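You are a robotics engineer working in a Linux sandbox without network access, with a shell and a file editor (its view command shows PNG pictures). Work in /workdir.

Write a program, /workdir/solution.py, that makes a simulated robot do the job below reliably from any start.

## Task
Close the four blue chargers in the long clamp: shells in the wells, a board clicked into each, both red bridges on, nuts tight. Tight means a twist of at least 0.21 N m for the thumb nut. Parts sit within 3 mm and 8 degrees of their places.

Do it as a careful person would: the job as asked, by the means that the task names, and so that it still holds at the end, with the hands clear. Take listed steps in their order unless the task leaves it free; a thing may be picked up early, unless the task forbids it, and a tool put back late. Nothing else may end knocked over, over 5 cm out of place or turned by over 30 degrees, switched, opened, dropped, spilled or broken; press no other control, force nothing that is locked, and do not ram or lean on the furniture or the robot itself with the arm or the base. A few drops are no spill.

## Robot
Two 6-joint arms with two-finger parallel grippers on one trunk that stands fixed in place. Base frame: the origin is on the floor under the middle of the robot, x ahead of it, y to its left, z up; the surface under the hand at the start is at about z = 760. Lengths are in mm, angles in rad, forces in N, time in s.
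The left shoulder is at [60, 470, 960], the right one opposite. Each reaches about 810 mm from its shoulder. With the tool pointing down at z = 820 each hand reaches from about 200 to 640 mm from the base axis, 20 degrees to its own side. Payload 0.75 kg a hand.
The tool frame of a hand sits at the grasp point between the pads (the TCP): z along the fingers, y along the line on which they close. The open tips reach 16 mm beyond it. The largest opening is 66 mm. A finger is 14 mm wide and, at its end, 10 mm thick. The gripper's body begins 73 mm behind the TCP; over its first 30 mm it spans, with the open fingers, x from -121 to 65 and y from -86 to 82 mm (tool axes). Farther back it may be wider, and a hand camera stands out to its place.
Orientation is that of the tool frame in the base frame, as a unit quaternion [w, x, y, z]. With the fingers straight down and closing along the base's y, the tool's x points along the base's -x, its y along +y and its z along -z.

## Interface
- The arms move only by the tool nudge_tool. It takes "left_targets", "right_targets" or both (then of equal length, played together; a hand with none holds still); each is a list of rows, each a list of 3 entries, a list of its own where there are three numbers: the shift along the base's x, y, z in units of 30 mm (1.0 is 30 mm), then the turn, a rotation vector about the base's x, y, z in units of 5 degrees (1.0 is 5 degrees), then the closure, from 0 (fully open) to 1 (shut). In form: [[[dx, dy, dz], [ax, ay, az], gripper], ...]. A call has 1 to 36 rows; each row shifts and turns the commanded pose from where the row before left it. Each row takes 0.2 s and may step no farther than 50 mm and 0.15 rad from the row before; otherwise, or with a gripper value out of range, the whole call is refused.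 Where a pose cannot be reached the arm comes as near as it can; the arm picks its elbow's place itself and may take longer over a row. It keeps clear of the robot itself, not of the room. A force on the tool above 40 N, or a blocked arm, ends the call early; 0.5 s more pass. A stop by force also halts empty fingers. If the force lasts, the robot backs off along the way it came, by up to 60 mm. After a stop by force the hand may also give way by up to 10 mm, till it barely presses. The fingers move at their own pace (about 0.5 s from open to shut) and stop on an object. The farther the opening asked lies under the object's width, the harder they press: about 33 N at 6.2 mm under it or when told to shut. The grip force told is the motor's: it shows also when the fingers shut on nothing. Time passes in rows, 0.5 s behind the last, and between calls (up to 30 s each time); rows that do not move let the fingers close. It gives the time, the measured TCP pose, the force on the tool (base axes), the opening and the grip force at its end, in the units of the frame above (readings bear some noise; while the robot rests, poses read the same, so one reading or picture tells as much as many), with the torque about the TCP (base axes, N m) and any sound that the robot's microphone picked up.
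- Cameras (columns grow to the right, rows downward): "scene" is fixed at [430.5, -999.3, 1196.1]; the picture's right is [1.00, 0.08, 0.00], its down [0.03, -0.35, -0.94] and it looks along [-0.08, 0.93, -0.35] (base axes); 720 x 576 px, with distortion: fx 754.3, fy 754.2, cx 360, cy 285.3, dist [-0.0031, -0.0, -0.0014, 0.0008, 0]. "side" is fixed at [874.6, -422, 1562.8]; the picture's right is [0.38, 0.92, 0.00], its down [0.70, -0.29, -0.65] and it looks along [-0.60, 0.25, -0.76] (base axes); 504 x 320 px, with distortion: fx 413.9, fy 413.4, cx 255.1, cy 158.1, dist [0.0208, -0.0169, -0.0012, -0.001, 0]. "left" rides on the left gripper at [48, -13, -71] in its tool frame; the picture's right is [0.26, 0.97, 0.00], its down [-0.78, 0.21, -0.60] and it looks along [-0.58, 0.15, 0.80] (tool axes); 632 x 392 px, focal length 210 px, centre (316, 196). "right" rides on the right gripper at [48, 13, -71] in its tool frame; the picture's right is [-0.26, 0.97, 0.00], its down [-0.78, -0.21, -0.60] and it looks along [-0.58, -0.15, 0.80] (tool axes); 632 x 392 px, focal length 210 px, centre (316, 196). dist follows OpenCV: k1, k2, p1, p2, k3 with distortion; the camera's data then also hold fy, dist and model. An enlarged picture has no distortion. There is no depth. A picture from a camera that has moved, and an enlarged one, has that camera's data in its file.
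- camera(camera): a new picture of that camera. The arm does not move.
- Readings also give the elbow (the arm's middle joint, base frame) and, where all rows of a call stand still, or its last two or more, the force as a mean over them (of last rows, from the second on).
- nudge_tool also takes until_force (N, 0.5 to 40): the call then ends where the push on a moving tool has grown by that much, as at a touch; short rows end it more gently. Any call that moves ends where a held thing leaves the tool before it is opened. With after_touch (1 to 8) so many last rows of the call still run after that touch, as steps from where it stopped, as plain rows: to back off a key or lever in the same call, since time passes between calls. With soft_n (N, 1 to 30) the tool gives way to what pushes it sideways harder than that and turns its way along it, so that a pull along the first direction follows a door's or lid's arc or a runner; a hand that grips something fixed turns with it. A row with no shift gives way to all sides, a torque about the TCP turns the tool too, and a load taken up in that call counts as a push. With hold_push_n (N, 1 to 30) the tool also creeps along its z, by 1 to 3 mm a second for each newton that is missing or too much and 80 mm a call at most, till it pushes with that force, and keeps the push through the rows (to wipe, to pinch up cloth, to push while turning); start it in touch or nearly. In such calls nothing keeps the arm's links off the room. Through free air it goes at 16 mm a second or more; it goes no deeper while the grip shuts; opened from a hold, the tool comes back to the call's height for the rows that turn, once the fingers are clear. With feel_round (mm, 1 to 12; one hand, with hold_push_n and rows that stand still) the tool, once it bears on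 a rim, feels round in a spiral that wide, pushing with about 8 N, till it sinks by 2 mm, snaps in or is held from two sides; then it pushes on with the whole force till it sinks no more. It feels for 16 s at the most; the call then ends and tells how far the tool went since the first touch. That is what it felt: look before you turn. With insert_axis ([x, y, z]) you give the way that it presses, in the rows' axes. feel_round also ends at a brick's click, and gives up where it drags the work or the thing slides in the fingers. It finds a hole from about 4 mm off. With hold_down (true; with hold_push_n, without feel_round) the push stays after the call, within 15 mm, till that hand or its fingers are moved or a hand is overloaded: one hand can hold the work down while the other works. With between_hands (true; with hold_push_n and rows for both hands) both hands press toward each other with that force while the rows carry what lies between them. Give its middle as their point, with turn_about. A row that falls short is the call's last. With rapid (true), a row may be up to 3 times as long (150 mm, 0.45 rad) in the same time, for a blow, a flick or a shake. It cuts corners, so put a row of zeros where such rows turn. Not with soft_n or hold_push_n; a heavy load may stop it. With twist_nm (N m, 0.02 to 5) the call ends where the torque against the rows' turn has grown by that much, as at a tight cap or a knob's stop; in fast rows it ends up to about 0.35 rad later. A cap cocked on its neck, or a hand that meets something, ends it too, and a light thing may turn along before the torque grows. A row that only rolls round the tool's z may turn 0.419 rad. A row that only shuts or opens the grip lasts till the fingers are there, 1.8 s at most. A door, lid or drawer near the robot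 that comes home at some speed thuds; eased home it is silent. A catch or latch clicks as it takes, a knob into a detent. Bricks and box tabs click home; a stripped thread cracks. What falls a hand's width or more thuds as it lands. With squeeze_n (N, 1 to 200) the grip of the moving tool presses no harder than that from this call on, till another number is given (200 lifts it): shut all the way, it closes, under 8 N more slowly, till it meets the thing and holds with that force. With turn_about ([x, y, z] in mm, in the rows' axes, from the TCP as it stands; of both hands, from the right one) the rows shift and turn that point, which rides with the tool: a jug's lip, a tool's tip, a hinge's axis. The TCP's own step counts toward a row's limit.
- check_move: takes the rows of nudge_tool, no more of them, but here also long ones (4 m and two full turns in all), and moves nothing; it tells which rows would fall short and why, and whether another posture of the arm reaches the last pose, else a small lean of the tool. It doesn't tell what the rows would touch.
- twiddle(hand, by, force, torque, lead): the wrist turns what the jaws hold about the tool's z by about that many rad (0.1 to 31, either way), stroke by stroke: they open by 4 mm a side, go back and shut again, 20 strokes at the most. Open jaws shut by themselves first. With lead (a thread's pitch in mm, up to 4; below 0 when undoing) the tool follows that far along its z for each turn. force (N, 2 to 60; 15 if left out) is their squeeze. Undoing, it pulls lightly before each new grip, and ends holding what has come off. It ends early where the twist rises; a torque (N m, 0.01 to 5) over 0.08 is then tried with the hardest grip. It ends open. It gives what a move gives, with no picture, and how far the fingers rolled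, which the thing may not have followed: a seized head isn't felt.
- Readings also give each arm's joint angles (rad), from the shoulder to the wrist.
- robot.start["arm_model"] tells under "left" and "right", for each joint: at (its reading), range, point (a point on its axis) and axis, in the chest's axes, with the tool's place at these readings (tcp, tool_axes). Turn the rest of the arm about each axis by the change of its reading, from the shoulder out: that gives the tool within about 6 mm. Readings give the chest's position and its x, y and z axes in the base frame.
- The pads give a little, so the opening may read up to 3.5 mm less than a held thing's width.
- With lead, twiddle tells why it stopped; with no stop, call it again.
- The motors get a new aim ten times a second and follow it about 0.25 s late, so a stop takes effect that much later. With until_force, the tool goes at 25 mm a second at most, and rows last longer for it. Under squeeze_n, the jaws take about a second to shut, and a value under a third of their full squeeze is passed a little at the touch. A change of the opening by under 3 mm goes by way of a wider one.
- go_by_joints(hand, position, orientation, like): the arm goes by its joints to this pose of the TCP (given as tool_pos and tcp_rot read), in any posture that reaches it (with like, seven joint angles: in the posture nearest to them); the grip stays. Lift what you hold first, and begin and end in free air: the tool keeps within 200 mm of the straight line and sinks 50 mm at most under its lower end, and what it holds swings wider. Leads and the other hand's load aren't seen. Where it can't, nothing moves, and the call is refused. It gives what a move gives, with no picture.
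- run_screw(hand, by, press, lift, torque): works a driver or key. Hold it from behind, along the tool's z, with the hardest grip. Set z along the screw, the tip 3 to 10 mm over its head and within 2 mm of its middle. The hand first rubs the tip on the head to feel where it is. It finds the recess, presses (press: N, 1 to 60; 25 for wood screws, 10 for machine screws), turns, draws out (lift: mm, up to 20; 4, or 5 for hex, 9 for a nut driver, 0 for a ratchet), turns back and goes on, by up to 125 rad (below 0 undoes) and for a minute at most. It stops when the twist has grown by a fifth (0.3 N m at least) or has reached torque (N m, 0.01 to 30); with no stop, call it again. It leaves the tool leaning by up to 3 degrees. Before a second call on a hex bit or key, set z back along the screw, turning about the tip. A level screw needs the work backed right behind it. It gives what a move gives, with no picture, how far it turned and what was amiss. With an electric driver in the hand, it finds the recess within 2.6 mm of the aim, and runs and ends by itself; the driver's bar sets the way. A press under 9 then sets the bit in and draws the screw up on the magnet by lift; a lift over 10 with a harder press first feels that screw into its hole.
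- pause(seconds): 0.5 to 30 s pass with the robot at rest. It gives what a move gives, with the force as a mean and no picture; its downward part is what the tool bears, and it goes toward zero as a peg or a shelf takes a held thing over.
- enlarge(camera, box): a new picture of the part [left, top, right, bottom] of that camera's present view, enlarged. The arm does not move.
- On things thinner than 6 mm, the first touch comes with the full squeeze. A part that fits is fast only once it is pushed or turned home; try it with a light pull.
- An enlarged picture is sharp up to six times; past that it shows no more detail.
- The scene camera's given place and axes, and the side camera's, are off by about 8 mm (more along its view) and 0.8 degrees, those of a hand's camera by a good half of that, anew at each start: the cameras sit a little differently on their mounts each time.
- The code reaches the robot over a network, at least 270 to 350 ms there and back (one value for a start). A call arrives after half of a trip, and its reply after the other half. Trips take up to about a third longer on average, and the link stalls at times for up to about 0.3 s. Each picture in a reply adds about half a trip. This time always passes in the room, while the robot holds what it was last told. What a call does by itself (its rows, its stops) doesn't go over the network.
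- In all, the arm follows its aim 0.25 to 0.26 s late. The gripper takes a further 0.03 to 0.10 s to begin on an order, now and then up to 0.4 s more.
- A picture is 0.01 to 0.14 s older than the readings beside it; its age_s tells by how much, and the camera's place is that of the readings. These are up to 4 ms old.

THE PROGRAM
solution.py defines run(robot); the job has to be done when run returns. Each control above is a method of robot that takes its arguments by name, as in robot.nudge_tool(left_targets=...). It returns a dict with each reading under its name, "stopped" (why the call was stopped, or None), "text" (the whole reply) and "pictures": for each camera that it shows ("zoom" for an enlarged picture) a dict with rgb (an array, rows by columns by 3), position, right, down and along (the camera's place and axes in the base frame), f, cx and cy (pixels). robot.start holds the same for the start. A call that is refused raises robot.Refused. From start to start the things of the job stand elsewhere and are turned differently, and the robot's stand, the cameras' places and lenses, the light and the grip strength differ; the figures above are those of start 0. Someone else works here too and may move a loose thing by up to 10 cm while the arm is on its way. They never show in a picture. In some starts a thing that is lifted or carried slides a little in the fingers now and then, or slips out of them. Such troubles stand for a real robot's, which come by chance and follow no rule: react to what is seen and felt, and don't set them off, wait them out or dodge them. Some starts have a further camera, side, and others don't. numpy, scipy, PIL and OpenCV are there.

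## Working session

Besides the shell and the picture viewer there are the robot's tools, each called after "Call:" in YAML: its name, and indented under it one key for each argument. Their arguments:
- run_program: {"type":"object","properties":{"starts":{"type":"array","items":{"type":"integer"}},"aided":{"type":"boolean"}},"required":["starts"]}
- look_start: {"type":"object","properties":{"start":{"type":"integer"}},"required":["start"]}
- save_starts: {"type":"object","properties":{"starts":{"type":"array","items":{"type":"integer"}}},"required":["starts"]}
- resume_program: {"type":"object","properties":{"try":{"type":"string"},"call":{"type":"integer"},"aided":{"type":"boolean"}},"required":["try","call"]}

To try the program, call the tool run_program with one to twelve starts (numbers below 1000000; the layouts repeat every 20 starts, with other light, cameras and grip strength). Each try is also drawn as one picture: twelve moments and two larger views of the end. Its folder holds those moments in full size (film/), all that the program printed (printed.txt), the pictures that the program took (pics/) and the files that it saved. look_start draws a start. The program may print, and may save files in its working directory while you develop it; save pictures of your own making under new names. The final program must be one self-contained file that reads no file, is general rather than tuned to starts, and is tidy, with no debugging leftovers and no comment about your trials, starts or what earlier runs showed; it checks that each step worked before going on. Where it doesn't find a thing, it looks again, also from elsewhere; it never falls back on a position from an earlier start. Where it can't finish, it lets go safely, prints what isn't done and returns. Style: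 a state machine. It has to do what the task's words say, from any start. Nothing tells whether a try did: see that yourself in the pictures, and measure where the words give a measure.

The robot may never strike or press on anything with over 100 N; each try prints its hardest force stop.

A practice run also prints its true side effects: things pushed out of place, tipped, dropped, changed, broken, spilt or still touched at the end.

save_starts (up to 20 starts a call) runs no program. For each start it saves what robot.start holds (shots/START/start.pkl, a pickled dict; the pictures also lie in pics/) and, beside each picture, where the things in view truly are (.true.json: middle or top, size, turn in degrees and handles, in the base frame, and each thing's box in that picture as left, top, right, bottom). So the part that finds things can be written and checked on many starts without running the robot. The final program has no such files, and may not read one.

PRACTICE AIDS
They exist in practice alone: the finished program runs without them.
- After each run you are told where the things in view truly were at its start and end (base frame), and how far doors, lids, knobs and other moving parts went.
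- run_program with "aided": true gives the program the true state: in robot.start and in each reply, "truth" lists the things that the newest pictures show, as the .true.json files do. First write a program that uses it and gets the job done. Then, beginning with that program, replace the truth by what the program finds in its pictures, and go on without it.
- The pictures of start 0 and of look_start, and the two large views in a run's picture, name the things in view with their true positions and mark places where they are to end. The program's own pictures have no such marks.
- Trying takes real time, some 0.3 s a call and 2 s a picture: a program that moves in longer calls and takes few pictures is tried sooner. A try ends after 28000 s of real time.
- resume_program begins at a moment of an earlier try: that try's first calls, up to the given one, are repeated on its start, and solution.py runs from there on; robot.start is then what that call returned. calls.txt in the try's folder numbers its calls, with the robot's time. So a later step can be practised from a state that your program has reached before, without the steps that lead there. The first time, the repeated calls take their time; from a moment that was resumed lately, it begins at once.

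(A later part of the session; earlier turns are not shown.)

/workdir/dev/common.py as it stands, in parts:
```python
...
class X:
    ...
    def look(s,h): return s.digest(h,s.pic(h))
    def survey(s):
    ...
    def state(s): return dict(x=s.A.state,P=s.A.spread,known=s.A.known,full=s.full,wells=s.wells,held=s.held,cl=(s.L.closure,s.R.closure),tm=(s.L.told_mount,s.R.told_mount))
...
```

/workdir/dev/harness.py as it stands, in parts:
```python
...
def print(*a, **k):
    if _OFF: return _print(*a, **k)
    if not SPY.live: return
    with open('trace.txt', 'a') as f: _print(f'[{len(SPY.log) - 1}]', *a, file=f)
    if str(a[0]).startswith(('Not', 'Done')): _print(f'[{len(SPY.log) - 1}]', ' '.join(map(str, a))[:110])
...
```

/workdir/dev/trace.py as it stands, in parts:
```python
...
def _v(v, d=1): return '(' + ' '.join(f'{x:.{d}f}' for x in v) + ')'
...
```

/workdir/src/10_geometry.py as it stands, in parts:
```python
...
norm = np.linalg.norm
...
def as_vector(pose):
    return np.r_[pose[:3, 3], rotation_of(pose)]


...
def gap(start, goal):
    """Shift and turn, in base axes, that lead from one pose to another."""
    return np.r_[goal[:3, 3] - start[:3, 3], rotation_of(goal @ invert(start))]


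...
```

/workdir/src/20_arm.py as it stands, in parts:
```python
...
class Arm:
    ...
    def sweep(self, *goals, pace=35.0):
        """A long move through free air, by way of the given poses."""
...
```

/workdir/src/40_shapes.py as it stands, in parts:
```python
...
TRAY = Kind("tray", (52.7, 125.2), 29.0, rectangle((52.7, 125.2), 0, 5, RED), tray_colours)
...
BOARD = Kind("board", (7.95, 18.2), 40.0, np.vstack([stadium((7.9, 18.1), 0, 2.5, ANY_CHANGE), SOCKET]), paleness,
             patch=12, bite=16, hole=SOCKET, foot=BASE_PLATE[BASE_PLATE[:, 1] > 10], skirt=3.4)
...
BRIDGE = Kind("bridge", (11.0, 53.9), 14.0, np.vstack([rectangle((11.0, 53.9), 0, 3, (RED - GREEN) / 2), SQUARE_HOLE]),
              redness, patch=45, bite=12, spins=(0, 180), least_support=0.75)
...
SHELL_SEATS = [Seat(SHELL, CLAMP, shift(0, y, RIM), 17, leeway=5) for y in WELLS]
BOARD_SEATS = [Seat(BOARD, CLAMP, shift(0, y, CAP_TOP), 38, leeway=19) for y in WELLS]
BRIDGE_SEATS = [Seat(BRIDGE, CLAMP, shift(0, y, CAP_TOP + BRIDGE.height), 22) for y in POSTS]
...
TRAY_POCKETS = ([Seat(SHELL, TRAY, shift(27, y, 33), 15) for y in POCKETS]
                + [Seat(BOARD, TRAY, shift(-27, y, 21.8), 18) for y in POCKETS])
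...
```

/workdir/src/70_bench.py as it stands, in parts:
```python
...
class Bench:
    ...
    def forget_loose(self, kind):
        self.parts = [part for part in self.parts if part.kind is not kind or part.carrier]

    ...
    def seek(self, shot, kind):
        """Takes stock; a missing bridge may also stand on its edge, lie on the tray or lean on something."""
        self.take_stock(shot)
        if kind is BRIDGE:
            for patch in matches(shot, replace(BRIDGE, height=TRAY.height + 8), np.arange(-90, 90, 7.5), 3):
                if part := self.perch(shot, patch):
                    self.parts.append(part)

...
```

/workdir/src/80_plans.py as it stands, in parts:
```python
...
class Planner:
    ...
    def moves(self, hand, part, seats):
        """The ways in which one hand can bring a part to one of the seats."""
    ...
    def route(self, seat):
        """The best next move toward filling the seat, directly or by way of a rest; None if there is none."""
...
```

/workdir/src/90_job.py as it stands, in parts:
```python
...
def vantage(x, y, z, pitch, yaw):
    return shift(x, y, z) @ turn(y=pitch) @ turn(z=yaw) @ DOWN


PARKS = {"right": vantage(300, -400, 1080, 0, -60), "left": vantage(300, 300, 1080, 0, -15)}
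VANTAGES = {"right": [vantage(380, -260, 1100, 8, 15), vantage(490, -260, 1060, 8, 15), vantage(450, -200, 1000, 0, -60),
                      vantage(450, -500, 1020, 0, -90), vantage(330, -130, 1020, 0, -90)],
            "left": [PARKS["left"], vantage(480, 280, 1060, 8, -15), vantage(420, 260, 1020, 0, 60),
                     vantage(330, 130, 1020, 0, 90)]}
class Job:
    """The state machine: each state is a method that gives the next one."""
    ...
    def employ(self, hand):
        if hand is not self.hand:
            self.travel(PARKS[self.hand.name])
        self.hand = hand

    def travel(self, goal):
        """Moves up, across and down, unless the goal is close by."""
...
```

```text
truly, at the start (base frame, mm): blue shell middle [415.0, 196.0, 793.0], turned -90.0 degrees; blue shell middle [415.0, 136.0, 793.0], turned -90.0 degrees; blue shell middle [414.0, 76.0, 793.0], turned -90.0 degrees; blue shell middle [414.0, 16.0, 793.0], turned -90.0 degrees; red bridge middle [292.0, -168.0, 767.0], turned -164.0 degrees; red bridge middle [276.0, 12.0, 767.0], turned -69.0 degrees; tested board middle [361.0, 196.0, 791.0], turned -90.0 degrees; tested board middle [361.0, 136.0, 791.0], turned -90.0 degrees; tested board middle [360.0, 76.0, 791.0], turned -90.0 degrees; tested board middle [360.0, 16.0, 791.0], turned -90.0 degrees; thumb nut middle [474.0, -91.0, 768.0], turned 4.0 degrees; thumb nut middle [308.0, -262.0, 768.0], turned 119.0 degrees; grey kit tray middle [387.0, 106.0, 774.0], turned -90.0 degrees; test button middle [544.0, 172.0, 787.0], slid to -0.0 (shut 0.0, open 3.0); tester power button middle [544.0, 125.0, 787.0], slid to -0.0 (shut 0.0, open 3.0); fitted charger board middle [567.0, -14.0, 770.0], turned -105.0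 degrees
truly, at the end (base frame, mm): blue shell middle [410.0, -331.0, 792.0], turned -90.0 degrees; blue shell middle [411.0, -260.0, 792.0], turned -91.0 degrees; blue shell middle [411.0, -200.0, 792.0], turned -91.0 degrees; blue shell middle [410.0, -129.0, 792.0], turned -91.0 degrees; red bridge middle [411.0, -294.0, 831.0], turned -90.0 degrees; red bridge middle [410.0, -166.0, 831.0], turned -91.0 degrees; tested board middle [410.0, -331.0, 804.0], turned -90.0 degrees; tested board middle [411.0, -260.0, 804.0], turned -90.0 degrees; tested board middle [410.0, -200.0, 804.0], turned -91.0 degrees; tested board middle [410.0, -129.0, 804.0], turned -90.0 degrees; thumb nut middle [410.0, -295.0, 847.0], turned -113.0 degrees; thumb nut middle [410.0, -165.0, 847.0], turned -18.0 degrees; screw tub middle [490.0, 550.0, 888.0], turned -90.0 degrees; grey kit tray middle [388.0, 103.0, 774.0], turned -89.0 degrees; test button middle [544.0, 172.0, 787.0], slid to -0.0 (shut 0.0, open 3.0); tester power button middle [544.0, 125.0, 787.0], slid to -0.0 (shut 0.0, open 3.0)
truly, parts that move: test button slides from 0 (shut) to 3 (open) mm: -0 at the start, -0 to -0 on the way, -0 at the end; tester power button slides from 0 (shut) to 3 (open) mm: -0 at the start, -0 to -0 on the way, -0 at the end
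Trouble: the shell stopped 8 mm over its seat.
Trouble: the shell stopped 9 mm over its seat.
Trouble: the fingers sank too far down the shell.
Trouble: the board stopped 15 mm over its seat.
Trouble: the board stopped 15 mm over its seat.
Trouble: the board stopped 15 mm over its seat.
Trouble: the fingers sank too far down the nut.
Trouble: the right arm was stopped: stopped in row 8 (right hand): the held thing left the tool; the commanded pose is now the measured one.
Trouble: the nut has slipped out of the fingers.
Trouble: the nut is not yet tight.
A board popped under the load; the nut was slackened and the board pressed home again.
A board popped under the load; the nut was slackened and the board pressed home again.
Done: the four chargers are closed in the clamp and both nuts are tight.

start 1218: the program ran to its end; ended at 1511 s after 826 calls; force stops 0; side effects: none; picture: runs/049_start1218/film.png
truly, at the start (base frame, mm): blue shell middle [417.0, 151.0, 793.0], turned -87.0 degrees; blue shell middle [420.0, 91.0, 793.0], turned -87.0 degrees; blue shell middle [423.0, 31.0, 793.0], turned -87.0 degrees; blue shell middle [426.0, -29.0, 793.0], turned -87.0 degrees; red bridge middle [271.0, 100.0, 767.0], turned 116.0 degrees; red bridge middle [258.0, -128.0, 767.0], turned -111.0 degrees; tested board middle [363.0, 148.0, 791.0], turned -87.0 degrees; tested board middle [366.0, 88.0, 791.0], turned -87.0 degrees; tested board middle [369.0, 28.0, 791.0], turned -87.0 degrees; tested board middle [372.0, -32.0, 791.0], turned -87.0 degrees; thumb nut middle [320.0, -158.0, 768.0], turned 16.0 degrees; thumb nut middle [260.0, -329.0, 768.0], turned -71.0 degrees; grey kit tray middle [394.0, 59.0, 774.0], turned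 -87.0 degrees; test button middle [544.0, 122.0, 787.0], slid to -0.0 (shut 0.0, open 3.0); tester power button middle [544.0, 75.0, 787.0], slid to -0.0 (shut 0.0, open 3.0); usb test plug middle [503.0, 25.0, 764.0], turned -90.0 degrees
truly, at the end (base frame, mm): blue shell middle [411.0, -380.0, 792.0], turned -90.0 degrees; blue shell middle [410.0, -310.0, 792.0], turned -90.0 degrees; blue shell middle [410.0, -251.0, 792.0], turned -91.0 degrees; blue shell middle [410.0, -179.0, 792.0], turned -90.0 degrees; red bridge middle [411.0, -344.0, 831.0], turned 89.0 degrees; red bridge middle [411.0, -215.0, 831.0], turned 90.0 degrees; tested board middle [411.0, -380.0, 804.0], turned -90.0 degrees; tested board middle [410.0, -310.0, 804.0], turned -89.0 degrees; tested board middle [410.0, -251.0, 804.0], turned -89.0 degrees; tested board middle [410.0, -179.0, 804.0], turned -88.0 degrees; thumb nut middle [410.0, -345.0, 847.0], turned -137.0 degrees; thumb nut middle [410.0, -215.0, 847.0], turned 143.0 degrees; screw tub middle [490.0, 500.0, 888.0], turned -90.0 degrees; grey kit tray middle [393.0, 59.0, 774.0], turned -87.0 degrees; test button middle [544.0, 122.0, 787.0], slid to -0.0 (shut 0.0, open 3.0)
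truly, parts that move: test button slides from 0 (shut) to 3 (open) mm: -0 at the start, -0 to -0 on the way, -0 at the end; tester power button slides from 0 (shut) to 3 (open) mm: -0 at the start, -0 to -0 on the way, -0 at the end
Trouble: the fingers sank too far down the shell.
Done: the four chargers are closed in the clamp and both nuts are tight.

start 1212: the program ran to its end; ended at 3504 s after 2020 calls; force stops 0; side effects: none; picture: runs/049_start1212/film.png
truly, at the start (base frame, mm): blue shell middle [472.0, 80.0, 793.0], turned -90.0 degrees; blue shell middle [472.0, 20.0, 793.0], turned -90.0 degrees; blue shell middle [472.0, -40.0, 793.0], turned -90.0 degrees; blue shell middle [472.0, -100.0, 793.0], turned -90.0 degrees; red bridge middle [331.0, -9.0, 767.0], turned 129.0 degrees; red bridge middle [340.0, -194.0, 767.0], turned 157.0 degrees; tested board middle [418.0, 80.0, 791.0], turned -90.0 degrees; tested board middle [418.0, 20.0, 791.0], turned -90.0 degrees; tested board middle [418.0, -40.0, 791.0], turned -90.0 degrees; tested board middle [418.0, -100.0, 791.0], turned -90.0 degrees; thumb nut middle [302.0, -388.0, 768.0], turned 41.0 degrees; thumb nut middle [364.0, -403.0, 768.0], turned -41.0 degrees; grey kit tray middle [445.0, -10.0, 774.0], turned -90.0 degrees; test button middle [594.0, 72.0, 787.0], slid to -0.0 (shut 0.0, open 3.0); tester power button middle [594.0, 25.0, 787.0], slid to -0.0 (shut 0.0, open 3.0); usb test plug middle [553.0, -25.0, 764.0], turned -90.0 degrees
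truly, at the end (base frame, mm): blue shell middle [460.0, -433.0, 792.0], turned -89.0 degrees; blue shell middle [461.0, -359.0, 792.0], turned -90.0 degrees; blue shell middle [460.0, -302.0, 792.0], turned -90.0 degrees; blue shell middle [461.0, -231.0, 792.0], turned -91.0 degrees; red bridge middle [460.0, -265.0, 831.0], turned 89.0 degrees; red bridge middle [461.0, -395.0, 831.0], turned 89.0 degrees; tested board middle [460.0, -433.0, 804.0], turned -90.0 degrees; tested board middle [461.0, -359.0, 804.0], turned -90.0 degrees; tested board middle [460.0, -302.0, 804.0], turned -90.0 degrees; tested board middle [461.0, -231.0, 804.0], turned -91.0 degrees; thumb nut middle [460.0, -265.0, 847.0], turned -98.0 degrees; thumb nut middle [460.0, -395.0, 847.0], turned 138.0 degrees; screw tub middle [540.0, 450.0, 888.0], turned -90.0 degrees; rubber stamp middle [540.0, 600.0, 889.0], turned -90.0 degrees
truly, parts that move: test button slides from 0 (shut) to 3 (open) mm: -0 at the start, -0 to -0 on the way, -0 at the end; tester power button slides from 0 (shut) to 3 (open) mm: -0 at the start, -0 to -0 on the way, -0 at the end
Trouble: the fingers sank too far down the shell.
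Trouble: the fingers sank too far down the shell.
A board popped under the load; the nut was slackened and the board pressed home again.
A board popped under the load; the nut was slackened and the board pressed home again.
A board popped under the load; the nut was slackened and the board pressed home again.
A board popped under the load; the nut was slackened and the board pressed home again.
A board popped under the load; the nut was slackened and the board pressed home again.
A board popped under the load; the nut was slackened and the board pressed home again.
A board popped under the load; the nut was slackened and the board pressed home again.
A board popped under the load; the nut was slackened and the board pressed home again.
A board popped under the load; the nut was slackened and the board pressed home again.
A board popped under the load; the nut was slackened and the board pressed home again.
A board popped under the load; the nut was slackened and the board pressed home again.
A board popped under the load; the nut was slackened and the board pressed home again.
A board popped under the load; the nut was slackened and the board pressed home again.
A board popped under the load; the nut was slackened and the board pressed home again.
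A board popped under the load; the nut was slackened and the board pressed home again.
A board popped under the load; the nut was slackened and the board pressed home again.
Done: the four chargers are closed in the clamp and both nuts are tight.

start 1206: the program ran to its end; ended at 1970 s after 1114 calls; force stops 0; side effects: none; picture: runs/049_start1206/film.png
truly, at the start (base frame, mm): blue shell middle [532.0, 70.0, 793.0], turned -95.0 degrees; blue shell middle [527.0, 11.0, 793.0], turned -95.0 degrees; blue shell middle [522.0, -49.0, 793.0], turned -95.0 degrees; blue shell middle [517.0, -109.0, 793.0], turned -95.0 degrees; red bridge middle [391.0, 133.0, 767.0], turned 86.0 degrees; red bridge middle [372.0, -27.0, 767.0], turned -87.0 degrees; tested board middle [478.0, 75.0, 791.0], turned -95.0 degrees; tested board middle [473.0, 15.0, 791.0], turned -95.0 degrees; tested board middle [468.0, -45.0, 791.0], turned -95.0 degrees; tested board middle [463.0, -105.0, 791.0], turned -95.0 degrees; thumb nut middle [432.0, -288.0, 768.0], turned -21.0 degrees; thumb nut middle [371.0, -297.0, 768.0], turned -163.0 degrees; grey kit tray middle [497.0, -17.0, 774.0], turned -95.0 degrees; usb test plug middle [603.0, -25.0, 764.0], turned -90.0 degrees; fitted charger board middle [667.0, -114.0, 770.0], turned -105.0 degrees; charger middle [678.0, -117.0, 770.0], turned -105.0 degrees
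truly, at the end (base frame, mm): blue shell middle [510.0, -432.0, 792.0], turned -89.0 degrees; blue shell middle [511.0, -359.0, 792.0], turned -90.0 degrees; blue shell middle [510.0, -302.0, 792.0], turned -91.0 degrees; blue shell middle [511.0, -228.0, 792.0], turned -90.0 degrees; red bridge middle [511.0, -395.0, 831.0], turned 89.0 degrees; red bridge middle [511.0, -266.0, 831.0], turned -90.0 degrees; tested board middle [510.0, -432.0, 804.0], turned -90.0 degrees; tested board middle [511.0, -359.0, 804.0], turned -91.0 degrees; tested board middle [511.0, -302.0, 804.0], turned -89.0 degrees; tested board middle [511.0, -228.0, 804.0], turned -92.0 degrees; thumb nut middle [510.0, -395.0, 847.0], turned 106.0 degrees; thumb nut middle [510.0, -265.0, 847.0], turned 27.0 degrees; screw tub middle [590.0, 450.0, 888.0], turned -90.0 degrees
truly, parts that move: tester power button slides from 0 (shut) to 3 (open) mm: -0 at the start, -0 to -0 on the way, -0 at the end; test button slides from 0 (shut) to 3 (open) mm: -0 at the start, -0 to -0 on the way, -0 at the end
Trouble: the board stopped 32 mm over its seat.
A board popped under the load; the nut was slackened and the board pressed home again.
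A board popped under the load; the nut was slackened and the board pressed home again.
A board popped under the load; the nut was slackened and the board pressed home again.
A board popped under the load; the nut was slackened and the board pressed home again.
Done: the four chargers are closed in the clamp and both nuts are tight.

start 1209: the program ran to its end; ended at 2489 s after 1585 calls; force stops 0; side effects: none; picture: runs/049_start1209/film.png
truly, at the start (base frame, mm): blue shell middle [477.0, 245.0, 793.0], turned -90.0 degrees; blue shell middle [477.0, 185.0, 793.0], turned -90.0 degrees; blue shell middle [478.0, 125.0, 793.0], turned -90.0 degrees; blue shell middle [478.0, 65.0, 793.0], turned -90.0 degrees; red bridge middle [445.0, 350.0, 767.0], turned -29.0 degrees; red bridge middle [337.0, 266.0, 767.0], turned -124.0 degrees; tested board middle [423.0, 245.0, 791.0], turned -89.0 degrees; tested board middle [423.0, 185.0, 791.0], turned -89.0 degrees; tested board middle [424.0, 125.0, 791.0], turned -89.0 degrees; tested board middle [424.0, 65.0, 791.0], turned -89.0 degrees; thumb nut middle [297.0, -64.0, 768.0], turned -81.0 degrees; thumb nut middle [377.0, -208.0, 768.0], turned -40.0 degrees; grey kit tray middle [450.0, 155.0, 774.0], turned -90.0 degrees; test button middle [594.0, 222.0, 787.0], slid to -0.0 (shut 0.0, open 3.0); tester power button middle [594.0, 175.0, 787.0], slid to -0.0 (shut 0.0, open 3.0); usb test plug middle [553.0, 125.0, 764.0], turned -90.0 degrees
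truly, at the end (base frame, mm): blue shell middle [461.0, -79.0, 792.0], turned -90.0 degrees; blue shell middle [460.0, -282.0, 792.0], turned -90.0 degrees; blue shell middle [461.0, -210.0, 792.0], turned -90.0 degrees; blue shell middle [459.0, -150.0, 792.0], turned -91.0 degrees; red bridge middle [445.0, 350.0, 767.0], turned -29.0 degrees; red bridge middle [460.0, -115.0, 832.0], turned -90.0 degrees; tested board middle [460.0, -282.0, 804.0], turned -88.0 degrees; tested board middle [461.0, -210.0, 804.0], turned -89.0 degrees; tested board middle [459.0, -150.0, 804.0], turned -92.0 degrees; tested board middle [461.0, -79.0, 804.0], turned -89.0 degrees; thumb nut middle [297.0, -64.0, 768.0], turned -81.0 degrees; thumb nut middle [377.0, -208.0, 768.0], turned -40.0 degrees; grey kit tray middle [449.0, 155.0, 774.0], turned -90.0 degrees; test button middle [594.0, 222.0, 787.0], slid to -0.0 (shut 0.0, open 3.0); screw tub middle [540.0, 600.0, 888.0], turned -90.0 degrees; tester power button middle [594.0, 175.0, 787.0], slid to -0.0 (shut 0.0, open 3.0)
truly, parts that move: test button slides from 0 (shut) to 3 (open) mm: -0 at the start, -0 to -0 on the way, -0 at the end; tester power button slides from 0 (shut) to 3 (open) mm: -0 at the start, -0 to -0 on the way, -0 at the end
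rd stopped 33 mm over its seat.
Trouble: the board stopped 32 mm over its seat.
Trouble: the board stopped 35 mm over its seat.
Trouble: the board stopped 15 mm over its seat.
Trouble: the board stopped 36 mm over its seat.
Trouble: the board stopped 36 mm over its seat.
Trouble: the board stopped 36 mm over its seat.
Trouble: the bridge stopped 5 mm over its seat.
Trouble: the fingers closed to 0 mm on the bridge.
Trouble: the fingers closed to 0 mm on the bridge.
Trouble: the fingers closed to 0 mm on the bridge.
Trouble: the fingers closed to 0 mm on the bridge.
Trouble: the fingers closed to 0 mm on the bridge.
Trouble: the fingers closed to 0 mm on the bridge.
Trouble: the fingers closed to 0 mm on the bridge.
Trouble: the fingers closed to 0 mm on the bridge.
Trouble: the fingers closed to 0 mm on the bridge.
Trouble: the fingers closed to 0 mm on the bridge.
Trouble: the fingers closed to 0 mm on the bridge.
Trouble: the fingers closed to 0 mm on the bridge.
Trouble: the fingers closed to 0 mm on the bridge.
Trouble: the fingers closed to 0 mm on the bridge.
Trouble: the fingers closed to 0 mm on the bridge.
Trouble: the fingers closed to 0 mm on the bridge.
Trouble: the fingers closed to 0 mm on the bridge.
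Trouble: the fingers closed to 0 mm on the bridge.
Trouble: the fingers closed to 0 mm on the bridge.
Trouble: the fingers closed to 0 mm on the bridge.
Trouble: the fingers closed to 0 mm on the bridge.
Trouble: the fingers closed to 0 mm on the bridge.
Trouble: the fingers closed to 0 mm on the bridge.
Trouble: the fingers closed to 0 mm on the bridge.
Trouble: the fingers closed to 0 mm on the bridge.
Trouble: the fingers closed to 0 mm on the bridge.
Trouble: the fingers closed to 0 mm on the bridge.
Trouble: the fingers closed to 0 mm on the bridge.
Trouble: the fingers closed to 0 mm on the bridge.
Trouble: the fingers closed to 0 mm on the bridge.
Trouble: the fingers closed to 0 mm on the bridge.
Trouble: the fingers closed to 0 mm on the bridge.
Trouble: the fingers closed to 0 mm on the bridge.
Trouble: the fingers closed to 0 mm on the bridge.
Trouble: the fingers closed to 0 mm on the bridge.
Trouble: the fingers closed to 0 mm on the bridge.
Trouble: the fingers closed to 0 mm on the bridge.
Trouble: the fingers closed to 0 mm on the bridge.
Trouble: the fingers closed to 0 mm on the bridge.
Trouble: the fingers closed to 0 mm on the bridge.
Trouble: the fingers closed to 0 mm on the bridge.
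Not done: 1 x bridge.
Not done: 2 x nut.
```

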